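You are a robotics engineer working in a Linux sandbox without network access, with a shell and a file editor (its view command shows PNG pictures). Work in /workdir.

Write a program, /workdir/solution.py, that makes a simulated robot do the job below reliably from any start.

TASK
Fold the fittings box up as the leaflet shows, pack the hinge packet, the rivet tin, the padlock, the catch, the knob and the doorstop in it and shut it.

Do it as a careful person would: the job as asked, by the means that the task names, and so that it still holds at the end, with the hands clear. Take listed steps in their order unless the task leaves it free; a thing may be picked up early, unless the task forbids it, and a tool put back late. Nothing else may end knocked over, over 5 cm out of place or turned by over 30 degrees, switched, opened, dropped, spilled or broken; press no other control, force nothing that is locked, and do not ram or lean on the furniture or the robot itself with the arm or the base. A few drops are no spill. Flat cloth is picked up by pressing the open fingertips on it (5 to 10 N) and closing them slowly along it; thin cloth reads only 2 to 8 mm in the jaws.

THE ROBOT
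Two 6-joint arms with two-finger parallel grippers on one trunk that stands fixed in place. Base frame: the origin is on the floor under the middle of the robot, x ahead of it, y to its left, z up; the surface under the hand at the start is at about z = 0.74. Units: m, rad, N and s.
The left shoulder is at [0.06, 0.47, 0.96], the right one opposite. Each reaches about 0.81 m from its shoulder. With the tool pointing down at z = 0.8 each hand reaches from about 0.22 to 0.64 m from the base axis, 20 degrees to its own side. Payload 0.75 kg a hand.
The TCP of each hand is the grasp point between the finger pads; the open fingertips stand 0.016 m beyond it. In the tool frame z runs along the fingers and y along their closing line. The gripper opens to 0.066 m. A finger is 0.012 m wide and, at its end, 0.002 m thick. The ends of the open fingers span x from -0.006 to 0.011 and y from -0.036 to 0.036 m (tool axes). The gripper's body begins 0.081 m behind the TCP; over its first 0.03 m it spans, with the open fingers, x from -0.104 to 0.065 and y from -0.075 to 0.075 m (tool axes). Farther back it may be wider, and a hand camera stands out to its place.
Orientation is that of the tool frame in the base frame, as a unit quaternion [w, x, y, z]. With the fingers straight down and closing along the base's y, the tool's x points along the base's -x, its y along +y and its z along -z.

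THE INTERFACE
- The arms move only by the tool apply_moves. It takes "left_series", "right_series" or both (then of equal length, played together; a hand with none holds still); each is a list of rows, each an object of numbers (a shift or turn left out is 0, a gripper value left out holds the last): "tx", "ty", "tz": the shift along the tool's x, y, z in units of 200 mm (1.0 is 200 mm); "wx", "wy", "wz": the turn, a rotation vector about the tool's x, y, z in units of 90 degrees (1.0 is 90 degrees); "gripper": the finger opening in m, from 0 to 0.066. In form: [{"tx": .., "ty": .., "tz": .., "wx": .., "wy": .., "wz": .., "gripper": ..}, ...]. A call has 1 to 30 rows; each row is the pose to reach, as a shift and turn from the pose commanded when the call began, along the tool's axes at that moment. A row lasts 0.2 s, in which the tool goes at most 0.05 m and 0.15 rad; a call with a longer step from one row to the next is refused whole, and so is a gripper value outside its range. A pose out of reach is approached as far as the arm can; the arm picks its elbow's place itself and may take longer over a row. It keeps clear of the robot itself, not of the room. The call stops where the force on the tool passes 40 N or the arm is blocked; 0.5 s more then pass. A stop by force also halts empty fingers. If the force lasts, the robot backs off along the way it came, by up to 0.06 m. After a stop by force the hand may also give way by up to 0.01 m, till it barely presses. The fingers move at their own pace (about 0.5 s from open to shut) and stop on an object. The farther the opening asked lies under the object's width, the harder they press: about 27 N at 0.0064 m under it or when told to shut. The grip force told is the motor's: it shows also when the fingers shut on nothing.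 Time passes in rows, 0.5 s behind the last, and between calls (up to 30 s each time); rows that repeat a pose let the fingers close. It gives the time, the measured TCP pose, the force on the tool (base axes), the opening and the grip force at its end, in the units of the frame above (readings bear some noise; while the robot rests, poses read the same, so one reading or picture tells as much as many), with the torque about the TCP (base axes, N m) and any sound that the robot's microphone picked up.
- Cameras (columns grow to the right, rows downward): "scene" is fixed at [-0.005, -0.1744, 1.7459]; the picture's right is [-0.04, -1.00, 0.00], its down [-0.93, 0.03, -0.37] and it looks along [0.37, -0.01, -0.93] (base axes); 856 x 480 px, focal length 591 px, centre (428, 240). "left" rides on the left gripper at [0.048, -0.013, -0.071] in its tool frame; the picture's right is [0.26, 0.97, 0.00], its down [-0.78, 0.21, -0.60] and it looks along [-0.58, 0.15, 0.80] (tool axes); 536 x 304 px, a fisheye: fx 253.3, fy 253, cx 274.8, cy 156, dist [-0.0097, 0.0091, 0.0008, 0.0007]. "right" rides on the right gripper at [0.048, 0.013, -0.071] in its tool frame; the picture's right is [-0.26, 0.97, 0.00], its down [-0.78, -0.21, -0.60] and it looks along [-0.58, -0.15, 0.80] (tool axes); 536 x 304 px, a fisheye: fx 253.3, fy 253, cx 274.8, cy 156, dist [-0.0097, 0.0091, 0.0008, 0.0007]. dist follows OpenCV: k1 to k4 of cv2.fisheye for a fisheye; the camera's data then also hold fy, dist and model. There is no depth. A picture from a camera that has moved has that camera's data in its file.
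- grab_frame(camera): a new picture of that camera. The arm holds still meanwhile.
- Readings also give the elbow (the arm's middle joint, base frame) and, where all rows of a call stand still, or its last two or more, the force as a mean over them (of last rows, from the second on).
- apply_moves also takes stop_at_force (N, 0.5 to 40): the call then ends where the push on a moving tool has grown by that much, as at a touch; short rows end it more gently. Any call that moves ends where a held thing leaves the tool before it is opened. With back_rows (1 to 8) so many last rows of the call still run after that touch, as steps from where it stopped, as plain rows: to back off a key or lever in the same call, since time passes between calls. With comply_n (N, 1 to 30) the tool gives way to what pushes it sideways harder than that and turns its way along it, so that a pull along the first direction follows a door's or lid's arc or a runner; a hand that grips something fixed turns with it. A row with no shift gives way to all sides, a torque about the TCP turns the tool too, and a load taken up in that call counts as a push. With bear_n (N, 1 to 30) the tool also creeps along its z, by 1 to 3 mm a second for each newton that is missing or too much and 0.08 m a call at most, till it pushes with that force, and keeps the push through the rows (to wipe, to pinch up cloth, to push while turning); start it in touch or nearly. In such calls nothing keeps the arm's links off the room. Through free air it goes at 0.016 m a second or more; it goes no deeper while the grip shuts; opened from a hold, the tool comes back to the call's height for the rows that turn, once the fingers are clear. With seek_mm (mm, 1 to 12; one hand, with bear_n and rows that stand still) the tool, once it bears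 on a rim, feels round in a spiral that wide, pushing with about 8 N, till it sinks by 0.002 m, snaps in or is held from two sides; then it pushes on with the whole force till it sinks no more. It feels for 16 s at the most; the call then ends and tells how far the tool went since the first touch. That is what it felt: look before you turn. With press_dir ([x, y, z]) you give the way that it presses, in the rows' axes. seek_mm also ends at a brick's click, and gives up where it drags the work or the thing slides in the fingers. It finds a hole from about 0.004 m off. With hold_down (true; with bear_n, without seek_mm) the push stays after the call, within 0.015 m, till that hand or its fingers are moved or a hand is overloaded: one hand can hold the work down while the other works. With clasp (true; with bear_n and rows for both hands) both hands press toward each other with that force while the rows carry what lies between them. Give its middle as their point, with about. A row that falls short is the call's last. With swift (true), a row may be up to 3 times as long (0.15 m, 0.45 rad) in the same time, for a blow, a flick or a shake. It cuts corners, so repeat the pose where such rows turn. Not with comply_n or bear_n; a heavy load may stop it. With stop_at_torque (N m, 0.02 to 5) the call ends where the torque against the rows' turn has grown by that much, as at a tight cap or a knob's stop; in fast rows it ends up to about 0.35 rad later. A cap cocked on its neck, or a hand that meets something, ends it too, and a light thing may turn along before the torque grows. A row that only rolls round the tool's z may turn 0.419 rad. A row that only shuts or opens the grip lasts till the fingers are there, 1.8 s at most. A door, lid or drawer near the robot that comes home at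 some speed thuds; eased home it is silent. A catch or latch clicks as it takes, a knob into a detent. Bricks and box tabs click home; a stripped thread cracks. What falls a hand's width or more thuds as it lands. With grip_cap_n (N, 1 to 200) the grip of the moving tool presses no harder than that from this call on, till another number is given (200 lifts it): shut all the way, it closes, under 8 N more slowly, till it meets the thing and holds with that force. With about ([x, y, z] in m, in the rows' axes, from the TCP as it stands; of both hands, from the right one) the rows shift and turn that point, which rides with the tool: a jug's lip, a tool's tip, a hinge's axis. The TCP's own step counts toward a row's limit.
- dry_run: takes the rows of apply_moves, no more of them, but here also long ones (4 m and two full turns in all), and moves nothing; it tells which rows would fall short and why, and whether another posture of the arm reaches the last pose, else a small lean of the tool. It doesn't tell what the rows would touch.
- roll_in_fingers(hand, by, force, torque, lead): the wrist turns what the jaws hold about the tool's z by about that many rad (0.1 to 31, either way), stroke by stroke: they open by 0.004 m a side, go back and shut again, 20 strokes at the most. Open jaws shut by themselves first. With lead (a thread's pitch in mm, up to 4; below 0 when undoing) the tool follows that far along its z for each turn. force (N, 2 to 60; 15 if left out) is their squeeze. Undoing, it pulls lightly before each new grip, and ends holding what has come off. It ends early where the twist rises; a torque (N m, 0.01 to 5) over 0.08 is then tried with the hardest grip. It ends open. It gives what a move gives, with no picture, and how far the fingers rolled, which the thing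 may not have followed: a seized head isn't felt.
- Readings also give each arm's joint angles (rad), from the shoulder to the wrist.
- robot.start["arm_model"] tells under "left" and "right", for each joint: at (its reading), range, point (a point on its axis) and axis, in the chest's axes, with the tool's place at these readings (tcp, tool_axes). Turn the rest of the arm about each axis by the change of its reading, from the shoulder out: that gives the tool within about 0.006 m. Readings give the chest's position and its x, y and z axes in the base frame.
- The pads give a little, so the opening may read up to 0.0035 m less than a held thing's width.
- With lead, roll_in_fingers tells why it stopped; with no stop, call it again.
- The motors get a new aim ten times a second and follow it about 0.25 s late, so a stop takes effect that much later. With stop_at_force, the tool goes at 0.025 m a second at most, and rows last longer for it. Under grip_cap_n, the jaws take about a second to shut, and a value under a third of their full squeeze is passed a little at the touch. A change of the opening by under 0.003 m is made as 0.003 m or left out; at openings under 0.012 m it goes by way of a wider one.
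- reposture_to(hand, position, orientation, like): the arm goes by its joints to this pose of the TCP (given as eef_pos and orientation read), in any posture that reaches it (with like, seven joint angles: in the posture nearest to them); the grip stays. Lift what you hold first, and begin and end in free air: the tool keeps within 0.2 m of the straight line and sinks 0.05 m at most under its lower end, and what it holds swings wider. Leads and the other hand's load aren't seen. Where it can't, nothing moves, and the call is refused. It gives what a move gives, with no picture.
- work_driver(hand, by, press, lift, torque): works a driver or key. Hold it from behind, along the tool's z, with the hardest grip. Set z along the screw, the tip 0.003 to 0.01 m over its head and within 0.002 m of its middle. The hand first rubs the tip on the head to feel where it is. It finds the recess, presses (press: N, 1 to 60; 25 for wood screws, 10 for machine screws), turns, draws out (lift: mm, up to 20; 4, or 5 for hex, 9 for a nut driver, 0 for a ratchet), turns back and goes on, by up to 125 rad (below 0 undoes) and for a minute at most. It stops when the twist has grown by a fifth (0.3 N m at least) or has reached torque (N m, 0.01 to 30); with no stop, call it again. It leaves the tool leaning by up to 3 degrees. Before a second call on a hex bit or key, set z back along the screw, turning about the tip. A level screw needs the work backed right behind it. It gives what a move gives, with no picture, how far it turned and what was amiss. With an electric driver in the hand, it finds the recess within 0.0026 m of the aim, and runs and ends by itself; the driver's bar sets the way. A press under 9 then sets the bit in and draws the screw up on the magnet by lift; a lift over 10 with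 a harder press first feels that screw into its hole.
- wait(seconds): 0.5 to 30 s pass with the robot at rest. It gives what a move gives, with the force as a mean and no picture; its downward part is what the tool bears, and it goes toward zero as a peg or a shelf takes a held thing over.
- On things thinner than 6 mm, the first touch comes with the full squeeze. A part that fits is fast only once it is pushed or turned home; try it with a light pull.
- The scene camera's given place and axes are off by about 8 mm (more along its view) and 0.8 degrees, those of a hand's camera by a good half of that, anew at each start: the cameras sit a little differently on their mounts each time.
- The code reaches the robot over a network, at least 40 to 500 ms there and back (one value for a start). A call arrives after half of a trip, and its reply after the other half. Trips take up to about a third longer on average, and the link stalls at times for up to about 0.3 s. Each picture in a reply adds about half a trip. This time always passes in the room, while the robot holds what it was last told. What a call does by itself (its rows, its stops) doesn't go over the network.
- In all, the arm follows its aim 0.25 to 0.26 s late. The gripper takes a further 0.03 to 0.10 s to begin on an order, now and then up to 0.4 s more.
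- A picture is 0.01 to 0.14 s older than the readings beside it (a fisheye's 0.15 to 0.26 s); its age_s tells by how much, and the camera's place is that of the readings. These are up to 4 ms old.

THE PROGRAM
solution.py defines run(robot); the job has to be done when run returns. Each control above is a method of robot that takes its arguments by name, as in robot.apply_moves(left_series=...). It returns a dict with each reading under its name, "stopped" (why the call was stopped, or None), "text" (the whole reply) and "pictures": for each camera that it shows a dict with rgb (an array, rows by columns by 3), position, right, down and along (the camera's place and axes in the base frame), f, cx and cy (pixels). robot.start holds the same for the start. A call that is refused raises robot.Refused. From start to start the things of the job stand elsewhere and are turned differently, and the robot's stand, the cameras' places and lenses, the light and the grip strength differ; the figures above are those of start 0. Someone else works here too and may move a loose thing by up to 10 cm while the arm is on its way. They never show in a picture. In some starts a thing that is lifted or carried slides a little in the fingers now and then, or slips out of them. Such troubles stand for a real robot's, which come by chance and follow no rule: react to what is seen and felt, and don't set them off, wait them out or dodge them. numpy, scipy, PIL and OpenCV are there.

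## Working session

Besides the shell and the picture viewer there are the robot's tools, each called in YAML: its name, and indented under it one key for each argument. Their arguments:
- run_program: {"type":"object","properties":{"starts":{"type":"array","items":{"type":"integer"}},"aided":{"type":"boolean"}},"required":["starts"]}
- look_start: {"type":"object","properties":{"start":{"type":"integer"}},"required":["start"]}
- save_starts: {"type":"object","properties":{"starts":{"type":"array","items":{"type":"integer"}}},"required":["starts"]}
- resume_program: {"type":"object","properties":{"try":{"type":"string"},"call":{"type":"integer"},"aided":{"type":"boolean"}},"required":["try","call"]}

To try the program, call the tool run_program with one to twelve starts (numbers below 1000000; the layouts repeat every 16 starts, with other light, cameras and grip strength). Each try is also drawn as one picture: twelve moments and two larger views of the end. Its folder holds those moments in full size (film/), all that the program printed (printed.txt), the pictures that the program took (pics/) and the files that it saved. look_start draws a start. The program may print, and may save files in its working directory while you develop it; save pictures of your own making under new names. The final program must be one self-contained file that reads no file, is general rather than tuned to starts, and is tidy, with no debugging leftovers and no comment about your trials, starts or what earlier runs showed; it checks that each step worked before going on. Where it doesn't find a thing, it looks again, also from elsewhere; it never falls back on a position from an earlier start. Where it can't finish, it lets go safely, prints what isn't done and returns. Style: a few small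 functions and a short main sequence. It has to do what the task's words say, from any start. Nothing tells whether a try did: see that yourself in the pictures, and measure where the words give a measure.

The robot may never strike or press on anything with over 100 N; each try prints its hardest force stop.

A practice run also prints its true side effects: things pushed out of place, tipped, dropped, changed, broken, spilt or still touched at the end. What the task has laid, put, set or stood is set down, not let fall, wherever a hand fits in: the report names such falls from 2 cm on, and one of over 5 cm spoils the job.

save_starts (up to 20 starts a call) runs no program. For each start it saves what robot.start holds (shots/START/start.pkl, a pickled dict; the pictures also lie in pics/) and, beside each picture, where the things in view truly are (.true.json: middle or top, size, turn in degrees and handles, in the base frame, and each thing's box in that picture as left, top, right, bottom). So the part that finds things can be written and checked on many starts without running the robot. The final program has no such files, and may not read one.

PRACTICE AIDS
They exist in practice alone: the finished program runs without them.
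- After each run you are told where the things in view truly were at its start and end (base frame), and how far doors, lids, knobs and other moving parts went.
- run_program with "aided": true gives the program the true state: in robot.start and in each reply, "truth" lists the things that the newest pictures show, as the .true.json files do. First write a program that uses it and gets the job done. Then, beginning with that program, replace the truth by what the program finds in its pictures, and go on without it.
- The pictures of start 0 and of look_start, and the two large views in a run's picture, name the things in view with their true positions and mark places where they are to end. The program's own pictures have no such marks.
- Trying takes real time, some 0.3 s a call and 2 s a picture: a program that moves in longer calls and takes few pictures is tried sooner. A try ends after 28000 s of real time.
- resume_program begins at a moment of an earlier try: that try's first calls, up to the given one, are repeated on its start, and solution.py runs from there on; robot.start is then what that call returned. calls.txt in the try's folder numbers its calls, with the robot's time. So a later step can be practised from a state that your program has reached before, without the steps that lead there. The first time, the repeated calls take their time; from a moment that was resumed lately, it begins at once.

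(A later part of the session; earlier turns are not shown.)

```bash
cd /workdir && cat src/e_*.py src/f_*.py
```

```text
# ---------------------------------------------------------------- finding things

CELL = 2.5
MAP = np.stack(np.meshgrid(np.arange(130, 800, CELL), np.arange(-720, 720, CELL), BENCH, indexing='ij'), -1)[:, :, 0]
Fitting = namedtuple('Fitting', 'shape width grip turns spot')


def block(length, width, low, high):
    return vec(*product((-length / 2, length / 2), (-width / 2, width / 2), (low, high)))


def disc(diameter, *heights):
    return vec(*((diameter / 2 * np.cos(a), diameter / 2 * np.sin(a), z) for a in np.arange(16) * np.pi / 8
                 for z in heights))


SHACKLE, RIDGE = block(24, 24, 5, 11) + (27, 0, 0), block(46, 18, 3, 16)
# Each fitting's corners, its width and what the jaws read across it, the turn after which it looks the same again
# (0 if round), and its spot in the box.
FITTINGS = {
    'hinge packet': Fitting(block(79, 25, 0, 20), 25, 24, 180, (-52, -20)),
    'rivet tin': Fitting(disc(39, 0, 20), 39, 38, 0, (52, -33)),
    'padlock': Fitting(block(30, 34, 0, 16), 34, 33, 360, (-2, -25)),
    'catch': Fitting(np.vstack([block(46, 28, 0, 3), RIDGE]), 28, 18, 180, (52, 22)),
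    'knob': Fitting(np.vstack([disc(20, 0), disc(30, 15, 21), disc(22, 24)]), 30, 26, 0, (-52, 41)),
    'doorstop': Fitting(np.vstack([disc(34, 0), disc(29, 22)]), 34, 29, 0, (-2, 37))}


def placed(shape, place):
    """A shape's points when it stands at (x, y, z, yaw)."""
    return shape @ yawed(place[3]).T + place[:3]


def grown(mask, by):
    return cv2.distanceTransform(np.uint8(~mask), cv2.DIST_L2, 5) <= by / CELL


def footprint(name):
    """Points that fill a fitting."""
    shape = np.vstack([FITTINGS[name].shape] + [SHACKLE] * (name == 'padlock'))
    return np.vstack([shape * t + corner * (1 - t) for corner in shape[::1 + len(shape) // 9] for t in (0.15, 0.3, 0.5, 1)])


def cell(points):
    return np.round((points[:, :2] - MAP[0, 0, :2]) / CELL).astype(int)


def cells(points):
    """The map's cells that points lie over."""
    mask, (i, j) = np.zeros(MAP.shape[:2], bool), cell(points).T
    keep = (i >= 0) & (i < mask.shape[0]) & (j >= 0) & (j < mask.shape[1])
    mask[i[keep], j[keep]] = True
    return mask


def covered(view, points):
    """The map's cells that a surface, given by its points, hides in a view."""
    return ~grown(~grown(cells(view.on_level(view.pixels(points), BENCH)), 9), 9)


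def search_box(view, box, yaws):
    """Finds the box anywhere on the bench, by its card being brighter and more tan than what surrounds it."""
    pixels = view.pixels(MAP)
    card, seen = view.sample(view.bright + 3 * np.minimum(view.tan, 0.7), pixels), view.shows(pixels)
    card = np.where(seen, np.clip(card - np.median(card[seen]), -0.5, 0.9), 0.2).astype(np.float32)
    guesses = []
    for yaw in yaws:
        trial = Box(450, 0, yaw, box.angles)
        shape = covered(view, trial.surface())
        rim = grown(shape, 25) & ~shape
        left, top, width, height = cv2.boundingRect(np.uint8(rim))
        pattern = np.float32(shape / shape.sum() - rim / rim.sum())[top:top + height, left:left + width]
        match = cv2.matchTemplate(cv2.copyMakeBorder(card, 40, 40, 40, 40, cv2.BORDER_CONSTANT), pattern, cv2.TM_CCORR)
        _, score, _, (column, row) = cv2.minMaxLoc(match)
        trial.place[:2] += (vec(row - top, column - left) - 40) * CELL
        guesses.append((score, trial))
    guesses = [guess for _, guess in sorted(guesses, key=lambda g: -g[0])[:6]]
    return best(fit_box(guess, [view], 12, scales=(8, 5, 3, 1.5, 1)) for guess in guesses)


def tints(colour):
    """How much each pixel looks like each fitting, from its colour against the bench's."""
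    light, yellow, red = np.moveaxis(colour + np.float32((0, 0.22, 0.13)), -1, 0)
    grey = ramp(np.hypot(yellow, 1.5 * red), 0.23, 0.11)
    return {'hinge packet': ramp(yellow, -0.08, -0.2),
            'rivet tin': ramp(red, -0.03, -0.11) * ramp(abs(yellow - 0.07), 0.22, 0.14),
            'padlock': ramp(yellow - 2.6 * red, 0.15, 0.35) * ramp(yellow + 0.6 * light, 0.38, 0.52),
            'catch': grey * ramp(light, 0.05, 0.25),
            'knob': ramp(red, 0.5, 0.75),
            'doorstop': grey * ramp(light, -0.1, -0.25),
            'steel': grey}


def locate(view, name, place):
    """Fits a fitting's shape to a picture near a place. Gives the place and how well it fits, up to 1."""
    fitting = FITTINGS[name]
    ring = view.pixels(placed(np.vstack([disc(size, 0) for size in (60, 80, 100, 120)]), place))
    if view.shows(ring).sum() < 10:
        return place, 0
    colours = view.sample(view.colour, ring)[view.shows(ring)]
    woody = colours[:, 2] >= np.percentile(colours[:, 2], 30)
    left, top, width, height = cv2.boundingRect(np.int32(np.clip(ring, 0, vec(*view.free.shape[::-1]) - 1)))
    window = np.s_[top:top + height, left:left + width]
    tint, seen = tints(view.colour[window] - np.median(colours[woody], 0)), view.free[window] > 0
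    own = np.maximum(tint[name], tint['catch'] * 0.8) if name in ('hinge packet', 'rivet tin') else tint[name]

    def area(shape, place):
        return cv2.fillConvexPoly(np.zeros(seen.shape, np.uint8), view.hull(placed(shape, place)) - (left, top), 1) > 0

    def shaded(place):
        return area(RIDGE, place) & ~area(RIDGE[1::2], place) if name == 'catch' else ~seen

    def overlap(place):
        body, dim = area(fitting.shape, place) & seen, shaded(place)
        total = (own - 0.45)[body & ~dim].sum() + 0.25 * own[body & dim].sum()
        return total + (tint['steel'][area(SHACKLE, place) & seen].sum() if name == 'padlock' else 0)

    for step in (8, 8, 4, 4, 2, 2, 1, 1, 0.5):
        place = max((place + vec(x, y, 0, 0) * step for x, y in product((0, -1, 1), repeat=2)), key=overlap)
        turns = range(0, fitting.turns, 15) if step > 2 else vec(0, -2, 2) * step
        if fitting.turns:
            place = max((place + vec(0, 0, 0, turn) for turn in turns), key=overlap)
    whole = area(fitting.shape, place)
    body, rim = whole & seen, area(fitting.shape + 9 * unit(fitting.shape * (1, 1, 0)), place) & ~whole & seen
    if body.sum() < 0.5 * cv2.contourArea(view.hull(placed(fitting.shape, place))) or not rim.any():
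        return place, 0
    body &= ~shaded(place)
    return place, min(own[body].mean(), 2.5 * tint[name][body].mean()) - 1.5 * max(own[rim].mean() - 0.1, 0)


def opened(mask, by):
    """A mask without its parts that are narrower than twice some length."""
    return grown(~grown(~mask, by), by)


def around(image):
    """The mean of a map between 25 and 50 mm from each cell."""
    outer, inner = (cv2.blur(np.float32(image), (size, size)) for size in (41, 21))
    return (41 ** 2 * outer - 21 ** 2 * inner) / (41 ** 2 - 21 ** 2)


def find_boards(white):
    """Points on each leaflet's board and stand. A board leans back by 30 degrees from its lower edge."""
    sheets = np.uint8(grown(~grown(~grown(white, 3), 7), 11))
    for outline in cv2.findContours(sheets, cv2.RETR_EXTERNAL, cv2.CHAIN_APPROX_NONE)[0]:
        if cv2.contourArea(outline) * CELL ** 2 < 8000:
            continue
        corners = MAP[tuple(cv2.approxPolyDP(cv2.convexHull(outline), 2, True)[:, 0, ::-1].T)]
        edges = [(a, b) for a, b in zip(corners, np.roll(corners, -1, 0)) if abs(unit(b - a)[1]) > 0.9]
        a, b = min(edges, key=lambda edge: (edge[0] + edge[1])[0] - norm(edge[1] - edge[0]) / 2, default=corners[:2])
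        a, b = sorted((a, b), key=lambda end: abs(end[1]))
        along = unit(b - a)
        back = np.cross(along, UP) * np.sign(along[1])
        foot = np.linspace(a - 5 * along, a + (max(norm(b - a), 418) + 5) * along, 54)
        yield from (foot + back * d + UP * 1.73 * d for d in range(0, 155, 4))
        yield from (foot[[0, -1]] + back * d + UP * z for d in range(0, 200, 8) for z in range(0, int(1.7 * d), 8))


class Room:
    """The bench as a picture shows it: where it is bare, the leaflets' boards and the clutter of other things."""

    def __init__(self, view, box):
        pixels, card = view.pixels(MAP), covered(view, box.surface())
        colour, seen = view.sample(view.colour, pixels), view.shows(pixels)
        self.view, self.wood = view, np.median(colour[grown(card, 60) & ~grown(card, 12) & seen], 0)
        light, yellow, red = cv2.split(cv2.GaussianBlur(colour, (0, 0), 1.2) - self.wood)
        white = seen & (light > 0.1) & (np.hypot(yellow + 0.2, 2 * red + 0.24) < 0.12)
        self.boards = np.vstack([MAP[-1, -1], *find_boards(white)])
        self.hidden = ~seen | covered(view, self.boards)
        plain = (np.hypot(*np.gradient(light)) < 0.045) & (np.hypot(yellow, 2 * red) < 0.13)
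        _, patches, sizes, _ = cv2.connectedComponentsWithStats(np.uint8(opened(plain & ~self.hidden & ~card, 12)))
        self.bare = (patches > 0) & (sizes[patches, cv2.CC_STAT_AREA] * CELL ** 2 > 8000)
        outline = cv2.convexHull(np.argwhere(self.bare)[:, ::-1])
        self.bench = cv2.fillConvexPoly(np.zeros(seen.shape, np.uint8), outline, 1) > 0
        self.clutter = opened(~(plain | grown(card | self.hidden, 10) | grown(~self.bench, 8)), 4)

    def solids(self, places):
        """Points on the boards and on all clutter but the fittings at these places."""
        fittings = [covered(self.view, placed(footprint(name), place)) for name, place in places.items()]
        others = opened(self.clutter & ~grown(np.any([self.clutter & False, *fittings], 0), 12), 5)
        feet = MAP[::3, ::3][others[::3, ::3]]
        points = np.vstack([feet + UP * z for z in (8, 22, 36, 50)] + [self.boards[:1]])
        behind = self.view.on_level(self.view.pixels(points), BENCH)
        return np.vstack([self.boards, points[View.sample(np.uint8(others), cell(behind)[:, ::-1]) > 0]])

    def crop(self, view, but):
        """Hides all that a view shows beside the bench, but for a thing given by its points."""
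        points = view.on_level(np.indices(view.free.shape[::-1]).T.reshape(-1, 2), BENCH)
        spots = np.clip(cell(points)[:, ::-1], -9, 9999).reshape(*view.free.shape, 2)
        bench = view.sample(np.uint8(grown(self.bench, 8)), spots, cv2.INTER_NEAREST)
        view.free &= cv2.dilate(cv2.fillConvexPoly(bench, view.hull(but), 1), np.ones((15, 15)))
        return view

    def find(self, name):
        """Searches the whole bench for a fitting. Gives its place and how well it fits."""
        colour = self.view.sample(self.view.colour, self.view.pixels(MAP + UP * 15)) - self.wood
        colour[..., 0] -= cv2.medianBlur(np.uint8(np.clip(colour[..., 0] * 80 + 128, 0, 255)), 41) / 80 - 1.6
        tint = tints(colour)[name] * ~self.hidden
        crowd = around(np.maximum(self.clutter, 0.5 * (~self.bench | self.hidden)))
        hope = (cv2.GaussianBlur(tint, (0, 0), 4) - around(tint)) * (1 - crowd) * grown(self.bench, 25)
        found = [(None, 0)]
        for _ in range(4):
            peak = np.unravel_index(hope.argmax(), hope.shape)
            if hope[peak] > 0.1:
                place, score = locate(self.view, name, vec(*MAP[peak], 0))
                found.append((place, score * (1 - crowd[peak])))
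            hope[grown(cells(MAP[peak][None]), 35)] = 0
        dbg(found=found[1:])
        return max(found, key=lambda pair: pair[1])
# ---------------------------------------------------------------- moving

def between(a, b, t):
    """The pose that lies a part t of the way from pose a to pose b."""
    return a[0] + (b[0] - a[0]) * t, a[1] @ rotation(rotation_vector(a[1].T @ b[1]) * t)


def strides(a, b, step, turn):
    """How many steps of some length and turn lie between two poses."""
    return max(norm(b[0] - a[0]) / step, norm(rotation_vector(a[1].T @ b[1])) / turn)


def paced(rows):
    """Each arm's rows, with more put in wherever a step would be longer than the robot allows."""
    result = {arm: [arm.command] for arm in rows}
    for moment in zip(*rows.values()):
        legs = [(series, series[-1], row) for series, row in zip(result.values(), moment)]
        count = 1 + int(max(strides(a, b, 48, 0.145) for _, a, b in legs))
        for series, a, b in legs:
            series += [(*between(a, b, (k + 1) / count), b[2]) for k in range(count)]
    return {arm: series[1:] for arm, series in result.items()}


class Rig:
    """Moves the two arms."""

    def __init__(self, robot):
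        self.robot, self.reply, self.clicks = robot, robot.start, 0
        self.left, self.right = self.arms = Arm('left', robot.start), Arm('right', robot.start)

    def other(self, arm):
        return self.right if arm is self.left else self.left

    def call(self, control, **arguments):
        try:
            reply = getattr(self.robot, control)(**arguments)
        except self.robot.Refused as refusal:
            raise Failed(f'a call was refused: {refusal}')
        self.clicks += ''.join(re.findall('heard.*', reply['text'])).count('click')
        if 'time_s' in reply:
            self.reply = reply
            for arm in self.arms:
                arm.read(reply)
        return reply

    def wait(self, seconds):
        self.call('wait', seconds=seconds)

    def anchor(self, arm):
        """Sends the last command as an absolute pose, since the rows only ever tell the way on from it."""
        x, y, z, w = Rotation.from_matrix(arm.command[1]).as_quat().tolist()
        self.call('reposture_to', hand=arm.name, position=(arm.command[0] / 1000).tolist(), orientation=[w, x, y, z],
                  like=self.reply[arm.name + '_joint angles'])

    def play(self, rows, **options):
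        """Sends rows for one arm or both, 30 at a time."""
        while any(rows.values()):
            rows = paced(rows)
            reply = self.call('apply_moves', **options, **{
                arm.name + '_series': arm.series(series[:30]) for arm, series in rows.items()})
            ended = re.search(r'(?:stopped in|out of reach.*?) row (\d+)', reply['text'])
            done, count = int(ended.group(1)) if ended else 30, max(map(len, rows.values()))
            for arm, series in rows.items():
                arm.command = series[:done][-1]
            if 'now the measured one' in reply['text']:
                rows = {arm: rows.get(arm, [arm.command] * count) for arm in self.arms}
                for arm in self.arms:
                    arm.command = arm.told
            if 'left the tool' in (reply['stopped'] or '') and not any(len(arm.cargo) for arm in self.arms):
                done = max(done - 1, 1)  # it was only card that slid out of a pinch
            elif reply['stopped'] or ended:
                for arm in self.arms:
                    arm.rest()
                raise Failed(reply['stopped'] or 'a pose was out of reach')
            rows = {arm: series[done:] for arm, series in rows.items()}

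    def move(self, arm, *goals, also=(), step=25, turn=0.11, hold=0, **options):
        """Moves in straight lines through the goals, and the other arm in step with it through its own."""
        paths = {arm: goals, self.other(arm): also} if also else {arm: goals}
        rows = {mover: [] for mover in paths}
        for k in range(len(goals)):
            legs = {mover: (mover.goal, path[min(k, len(path) - 1)]) for mover, path in paths.items()}
            count = max(max(strides(a, b, step, turn), norm(b.push - a.push) / 6, 1) for a, b in legs.values())
            for mover, (a, b) in legs.items():
                for t in np.linspace(0, 1, int(count + 1.99))[1:]:
                    q = mover.solve(Goal(*between(a, b, t)))[0]
                    rows[mover].append(mover.row(q, b.width, a.push + (b.push - a.push) * t))
                mover.goal = b
        self.play({mover: series + series[-1:] * hold for mover, series in rows.items()}, **options)

    def grip(self, arm, width, rows=4, **options):
        self.move(arm, arm.goal.opened(width), hold=rows - 1, **options)

    def settle(self, arm, tolerance=1.5):
        """Corrects the command, by a few newtons at most, until the fingertips have got to their goal."""
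        limit = 6 * LEVERS / STIFFNESS
        for _ in range(3):
            if norm(arm.tip - arm.goal.tip) < tolerance:
                return
            error = np.where(abs(arm.target - arm.joints) > 0.0015, arm.target - arm.joints, 0)
            arm.bias = np.clip(arm.bias + error * np.where(np.sign(error) * arm.sense > 0.5, 1, 0.5), -limit, limit)
            arm.sense = np.where(error, np.sign(error), arm.sense)
            self.move(arm, arm.goal)

    def route(self, arm, goal, obstacles):
        """Joint angles to pass on the way to a goal: the shortest of some raised and widened ways that is clear."""
        tree, others = cKDTree(obstacles), self.other(arm).balls(whole=True)

        def clearance(q, width):
            balls = arm.balls(q, width)
            room = min((tree.query(balls[:, :3])[0] - balls[:, 3]).min(), headroom(balls).min())
            return min(room, gap(balls, others) - 8), balls[0, :3]

        def via(end, height, shift=(0, 0)):
            tip = vec(*end.tip[:2] + vec(*shift) * (1, arm.side), max(end.tip[2], BENCH + height))
            return np.clip(arm.solve(end._replace(tip=tip))[0], *(LIMITS + (0.12, -0.12)).T + arm.offsets)

        def danger(way):
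            worst = 0
            for k, (a, b) in enumerate(zip(way, way[1:])):
                for t in np.linspace(0, 1, int(abs(b - a) @ LEVERS / 30) + 2)[1:]:
                    clear, place = clearance(a + (b - a) * t, goal.width if k else arm.goal.width)
                    worst = max(worst, min(20, *(c - 3 + 0.2 * norm(place - p) for c, p in ends)) - clear)
            return worst

        first, last = arm.target, arm.solve(goal)[0]
        ends = clearance(first, arm.goal.width), clearance(last, goal.width)
        ways = [[first, first, last]] + [
            [first, via(arm.goal, height), via(arm.goal, height, shift), via(goal, height, shift), via(goal, height), last]
            for height in (70, 110, 160, 220, 290) for shift in ((0, 0), (-50, 0), (0, 90), (-50, 180))]
        tried = []
        for way in sorted(ways, key=lambda way: (abs(np.diff(way, axis=0)) @ LEVERS).sum()):
            tried.append((danger(way), way))
            if not tried[-1][0]:
                break
        worst, way = min(tried, key=lambda pair: pair[0])
        dbg(route=(arm.name, len(tried), worst, [round(c) for c, _ in ends]))
        if worst > 25:
            raise Failed('no way is clear')
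        return way

    def swing(self, arm, way, goal):
        """Moves by the joints along a way to a goal."""
        rows, arm.bias = [], np.zeros(6)
        for k, (a, b) in enumerate(zip(way, way[1:])):
            poses = [arm.forward(q)[:2] for q in np.linspace(a, b, 9)]
            pace = max(strides(*leg, 35, 0.125) for leg in zip(poses, poses[1:]))
            if pace > 0.005 or k == len(way) - 2:
                steps = np.linspace(a, b, int(max(8 * pace, abs(b - a).max() / 0.2)) + 2)[1:]
                rows += [arm.row(q, goal.width if k else arm.goal.width) for q in (*steps, b)]
        arm.goal = goal
        self.play({arm: rows})
```

```bash
cd /workdir && cat src/g_*.py src/h_*.py
```

```text
# ---------------------------------------------------------------- looking

Sighting = namedtuple('Sighting', 'arm reading told seen weight round')
ERRORS = np.r_[np.tile(np.repeat((0.05, 0.05, 6, 0.008), 3), 2), np.repeat((8, 0.014), 3)]
WIDE = (34, 24, 16, 10, 6, 4, 2.5, 1.5, 1)
WALLS = ('far side', 'near side', 'far front ear', 'near front ear', 'front', 'top', 'inner')


class Job(Rig):
    """The robot, and what it knows of its own errors, the box, the fittings and the room."""

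    def __init__(self, robot):
        super().__init__(robot)
        self.box, self.room, self.places, self.packed = Box(0, 0), None, {}, set()
        self.solids, self.locked, self.unsure = np.zeros((1, 3)), False, []  # unsure: the hinges being worked on
        self.errors, self.sightings, self.rounds = np.zeros(30), [], []

    def camera(self, arm, reading, told, errors):
        """The true pose of an arm's camera, or of the scene camera."""
        if arm is None:
            return told[0] + errors[24:27], told[1] @ rotation(errors[27:30])
        return arm.correct(*told, reading, *errors[12 * self.arms.index(arm):][:12].reshape(2, 6))

    def view(self, arm=None):
        """A new picture from an arm's camera, or from the scene camera."""
        name = arm.name if arm else 'scene'
        view = View(self.call('grab_frame', camera=name)['pictures'][name])
        view.position, view.axes = self.camera(arm, arm and arm.reading, view.told, self.errors)
        if arm and arm.holding:
            view.doubt = 2, 0.02
        for each in self.arms:
            if each is arm:
                view.hide_fingers(arm.position, arm.axes, arm.width)
            else:
                view.hide_balls(each.balls(whole=True))
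        return view

    def sight(self, arm=None):
        """Notes where a camera sees itself over the flat blank, and calibrates anew."""
        view = self.view(arm)
        view.doubt = 8, 0.05 if arm else 0.014
        fit = best(fit_box(self.box, [view], 0.01, scales=WIDE[k:]) for k in range(4))
        dbg(sight=(arm, view, fit))
        if fit.share < 0.36:
            return False
        error = fit.cameras[0]
        seen = self.box.local(view.position + error[:3]), self.box.axes.T @ view.axes @ rotation(error[3:])
        spread = fit.spread[3:, 3:] + np.diag(np.repeat((0.7, 0.003 if arm else 0.0005), 3) ** 2)
        weight = np.linalg.inv(np.linalg.cholesky(spread))
        self.sightings.append(Sighting(arm, arm and arm.reading, view.told, seen, weight, len(self.rounds) - 1))
        self.calibrate()
        return True

    def calibrate(self):
        """Finds the errors, and the blank's place in each round, that agree best with all sightings."""
        def misfit(x):
            misses = [x[:30] / ERRORS]
            for s in self.sightings:
                position, axes = self.camera(s.arm, s.reading, s.told, x)
                box = Box(*x[30 + 3 * s.round:][:3])
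                miss = s.weight @ np.r_[position - box.point(s.seen[0]), rotation_vector(s.seen[1].T @ box.axes.T @ axes)]
                misses.append(miss / (1 + miss @ miss / 50) ** 0.35)
            return np.concatenate(misses)
        scale = np.r_[ERRORS, np.tile((8, 8, 1), len(self.rounds))]
        x = least_squares(misfit, np.concatenate([self.errors, *self.rounds]), x_scale=scale, max_nfev=6).x
        dbg(misfit=misfit(x))
        self.errors, self.rounds = x[:30], list(x[30:].reshape(-1, 3))
        self.box.place = self.rounds[-1].copy()
        for arm, offsets in zip(self.arms, x[:24].reshape(2, 12)[:, :6]):
            arm.target, arm.offsets = arm.target + offsets - arm.offsets, offsets
            arm.read(self.reply)
            position, axes = arm.forward(arm.target)[:2]
            arm.goal = arm.goal._replace(tip=position + axes @ TIP, axes=axes)

    def loose(self, doubt):
        """The hinges that may have moved since they were last seen."""
        return {name: doubt for name, angle in self.box.angles.items() if angle and not (self.locked and name in WALLS)}

    def look(self, *arms, scan=(), shift=4, views=()):
        """Fits the box anew to the hands' pictures. scan names the hinges to measure, and the angles to try."""
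        views = [*views, *map(self.view, arms)]
        scan = {name: [*angles] or [self.box.angle(name)] for name, angles in dict(scan).items()}
        guesses = [self.box.bent(dict(zip(scan, angles))) for angles in product(*scan.values())]
        loose = {**self.loose(3), **dict.fromkeys(scan, 7)}
        if len(guesses) > 3:
            rough = [fit_box(guess, views, shift, dict.fromkeys(scan, 7), scales=(6, 2.5)) for guess in guesses]
            guesses = [fit.box for fit in sorted(rough, key=lambda fit: -fit.score)[:3]]
        fit = best(fit_box(guess, views, shift, loose, scales=(6, 3, 1.5, 1)) for guess in guesses)
        if fit.share < 0.33 or shift > 4:
            fit = best([fit, *(fit_box(fit.box, views, 12, loose, scales=WIDE[k:]) for k in range(4))])
        dbg(look=(arms, scan, fit))
        if fit.share < 0.2:
            raise Failed('the box is not where it was expected')
        self.box = Box(*fit.box.place, {**self.box.angles, **{name: fit.box.angle(name) for name in scan}})

    def obstacles(self, but=None):
        """Points on everything that the arms must keep clear of."""
        fittings = [placed(footprint(name), place) for name, place in self.places.items() if name != but]
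        return np.vstack([self.box.surface(), self.solids, *fittings])

    def travel(self, arm, goal):
        """Takes an arm to a goal through free air. The other one makes room unless it is holding the box."""
        if goal is not arm.park and not self.other(arm).holding:
            self.park(self.other(arm))
        if arm.ease(goal) < -3:
            raise Failed('a pose is out of reach')
        self.swing(arm, self.route(arm, goal, self.obstacles()), goal)

    def park(self, *arms):
        for arm in arms or self.arms:
            if norm(arm.goal.tip - arm.park.tip) > 60:
                self.travel(arm, arm.park)


# ---------------------------------------------------------------- getting ready

def survey(job):
    """Finds the box, the room and the loose fittings in a picture of the whole bench."""
    job.park()
    for arm in job.arms:
        job.anchor(arm)
    view = job.view()
    guesses = job.box, search_box(view, job.box, range(-180, 180, 4)).box
    fit = best(fit_box(guess, [view], 6, job.loose(6)) for guess in guesses)
    for name in job.unsure:
        guesses = [fit.box.bent({name: angle}) for angle in range(1, 100, 14)]
        other = best(fit_box(guess, [view], 3, {**job.loose(3), name: 7}, scales=(3, 1.5, 1)) for guess in guesses)
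        fit = other if other.score > fit.score + 2 else fit
    if fit.share < 0.3:
        raise Failed('the box is not in sight')
    job.box, job.room = fit.box, Room(view, fit.box)
    for name in FITTINGS.keys() - job.packed:
        job.places[name], score = job.room.find(name)
        dbg(item=(name, job.places[name], score))
        if score < 0.45:
            del job.places[name]
    job.solids = job.room.solids(job.places)
    dbg(look=((), None, fit))


def viewpoint(job, arm, azimuth, lean, roll):
    """A free pose with this orientation from which the arm's camera looks at the blank, if there is one."""
    axes, solids = tool(azimuth * arm.side, lean) @ yawed(roll * arm.side), cKDTree(job.obstacles())
    for z, v, u in product((0, 50), (90, 0, 150, -90, -170), (0, -60, 60)):
        goal = Goal(job.box.point((u, v * arm.side - 50 * (arm is job.right), z)) - axes @ (-100, 0, 115), axes)
        q, ease = arm.solve(goal)
        balls = arm.balls(q)
        if ease > 20 and min((solids.query(balls[:, :3])[0] - balls[:, 3]).min(), headroom(balls).min()) > 40:
            return goal


def calibrate(job, orientations):
    """Calibrates both arms and the scene camera by looking at the flat blank from several sides."""
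    survey(job)
    earlier = list(job.sightings)
    job.rounds.append(job.box.place.copy())
    try:
        job.sight()
        for arm in job.arms:
            for goal in filter(None, (viewpoint(job, arm, *orientation) for orientation in orientations)):
                job.travel(arm, goal)
                job.sight(arm)
            if sum(sighting.arm is arm for sighting in job.sightings) < 2:
                raise Failed(f'the {arm.name} camera does not find the box')
        survey(job)
        if norm(job.box.place - job.rounds[-1]) > 6:
            raise Failed('the box has moved')
    except Failed:
        job.sightings = earlier
        job.rounds.pop()
        raise


def inspect(job):
    """Measures the hinges that were being worked on, from pictures taken all round."""
    views = [job.room.view]
    for arm, azimuth in product(job.arms, (-80, 0)):
        if goal := viewpoint(job, arm, azimuth, 10, 0):
            job.travel(arm, goal)
            views.append(job.view(arm))
    for name in job.unsure + job.unsure[:-1]:
        job.look(views=views, scan={name: (job.box.angle(name), *range(1, 112, 9))})
# ---------------------------------------------------------------- carrying fittings

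Plan = namedtuple('Plan', 'arm take put place')


def grasp(name, place, turn, lean, tilt=0):
    """The open fingers round a fitting, turned against its length, leaning along and tilted across the jaws."""
    axes, width = tool(place[3] + turn, lean), FITTINGS[name].width + 24
    tip = place[:3] + UP * (6 + 0.3 * abs(tilt)) - 4.5 * axes[:, 0] + 6 * axes[:, 2] * (1, 1, 0)
    return Goal(tip, rotation(yawed(place[3] + turn)[:, 0] * np.radians(tilt)) @ axes, width)


def plan(job, name, targets):
    """The way to take a fitting and put it on one of some targets that leaves the most room and reach to spare."""
    fitting, tree = FITTINGS[name], cKDTree(job.obstacles(but=name))

    def spare(arm, goal):
        ease = arm.ease(goal, goal.backed(45))
        if ease < 0:
            return -100
        balls = np.vstack([arm.balls(arm.solve(end)[0], goal.width) for end in (goal, goal.backed(25))])
        room = tree.query(balls[:, :3])[0] - balls[:, 3] - 10 * (balls[:, 3] > 20)
        return min(ease, room.min() + 6, headroom(balls)[balls[:, 3] > 20].min() - 10, 12)

    found = [(-np.inf, None)]
    for arm, lean in product(job.arms, range(0, 41, 8)):
        takes = [(spare(arm, goal) - abs(tilt) / 3, turn, goal)
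                 for turn in range(0, 360, 180 if fitting.turns else 20)
                 for tilt in ((0, -10, 10, -20, 20) if fitting.turns else (0,))
                 for goal in [grasp(name, job.places[name], turn, lean, tilt)]]
        for worth, turn, take in sorted(takes, key=lambda option: -option[0])[:4]:
            for place, cost in targets if worth > -15 else ():
                put = grasp(name, place, turn * bool(fitting.turns), lean).opened(fitting.width + 9)
                twist = norm(rotation_vector(take.axes.T @ put.axes))
                if worth + 12 - lean / 8 - cost - twist > max(value for value, _ in found):
                    found.append((worth + spare(arm, put) - lean / 8 - cost - twist, Plan(arm, take, put, place)))
    value, chosen = max(found, key=lambda option: option[0])
    dbg(plan=(name, value, chosen))
    return chosen if value > -15 else None


def approach(job, name, targets):
    """Hovers over a fitting until the hand's camera has seen it where it is to be taken. Gives the plan."""
    chosen = None
    for _ in range(7):
        if name not in job.places:
            survey(job)
            continue
        if not (chosen := plan(job, name, targets)):
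            raise Failed(f'the {name} is out of reach')
        arm, expected = chosen.arm, job.places[name]
        job.travel(arm, chosen.take.backed(45))
        job.settle(arm)
        view = job.room.crop(job.view(arm), placed(footprint(name), expected))
        job.places[name], score = locate(view, name, expected)
        change = job.places[name] - expected
        dbg(item=(name, job.places[name], score))
        if score < 0.5:
            del job.places[name]
        elif norm(change[:2]) < 6 and abs(np.sin(np.radians(change[3]))) < 0.12:
            return chosen._replace(take=chosen.take.shifted(change[:3]))
    raise Failed(f'the {name} was not found')


def carry(job, name, targets):
    """Picks a fitting up and sets it down on one of some targets."""
    def check():
        if not fitting.grip - 7 < arm.width < fitting.width + 5:
            arm.cargo = arm.cargo[:0]
            raise Failed(f'the {name} is not in the fingers')

    fitting, (arm, take, put, place) = FITTINGS[name], approach(job, name, targets)
    job.move(arm, take.backed(20), take, step=12)
    job.settle(arm)
    job.grip(arm, 0, 6)
    dbg(held=(name, arm.width))
    check()
    body = placed(fitting.shape * 0.75, job.places.pop(name))
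    arm.cargo = np.c_[(body - arm.position) @ arm.axes, np.full(len(body), 8)]
    job.move(arm, take.raised(40).opened(0), step=15)
    check()
    job.travel(arm, put.raised(65).opened(0))
    job.settle(arm, 2)
    check()
    job.move(arm, put.raised(8).opened(0), step=15)
    job.settle(arm, 2)
    job.move(arm, put.raised(-1).opened(0), step=4)
    check()
    job.places[name], arm.cargo = place, arm.cargo[:0]
    job.grip(arm, max(arm.width + 9, put.width))
    job.move(arm, arm.goal.raised(25), arm.goal.raised(65), step=15)


def bare_spots(job, name, keep_free, near):
    """Targets on bare bench for a fitting, each with a cost that grows with its distance from a point."""
    free = job.room.bare & ~keep_free & ~grown(cells(job.obstacles(but=name)), 5)
    room = cv2.distanceTransform(np.uint8(free), cv2.DIST_L2, 5) * CELL - norm(footprint(name)[:, :2], axis=1).max()
    cost = norm(MAP - near, axis=2) / 25 - np.minimum(room, 20) / 4 + np.where(room < 4, 1000, 0)
    spots = []
    while len(spots) < 14 and cost.min() < 500:
        spots.append((MAP.reshape(-1, 3)[cost.argmin()], cost.min()))
        cost[norm(MAP - spots[-1][0], axis=2) < 45] = 1000
    return [(vec(*spot, yaw), cost - spots[0][1]) for spot, cost in spots for yaw in range(0, 360, 45)]


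def clear_way(job, places):
    """Moves the fittings that lie where the box will be slid, on its way to some places, aside."""
    way = [job.box.place, *places]
    steps = np.vstack([np.linspace(a, b, 12) for a, b in zip(way, way[1:])])
    swept = grown(cells(np.vstack([Box(*place, job.box.angles).surface() for place in steps])), 25)
    for name in FITTINGS:
        if name in job.places and (cells(placed(footprint(name), job.places[name])) & swept).any():
            carry(job, name, bare_spots(job, name, grown(swept, 8), job.places[name][:3]))


def pack(job, name):
    """Puts a fitting on its spot in the box, by way of a nearer place on the bench if the hand needs that."""
    def spots():
        return [(vec(*job.box.point((*FITTINGS[name].spot, 3)), job.box.place[2] + turn), 0) for turn in (90, -90)]

    if name in job.packed:
        return
    if name in job.places and not plan(job, name, spots()):
        near = vec(400, 330 * np.sign(job.places[name][1]), BENCH)
        carry(job, name, bare_spots(job, name, grown(cells(job.box.surface()), 50), near))
    carry(job, name, spots())
    job.packed.add(name)
```

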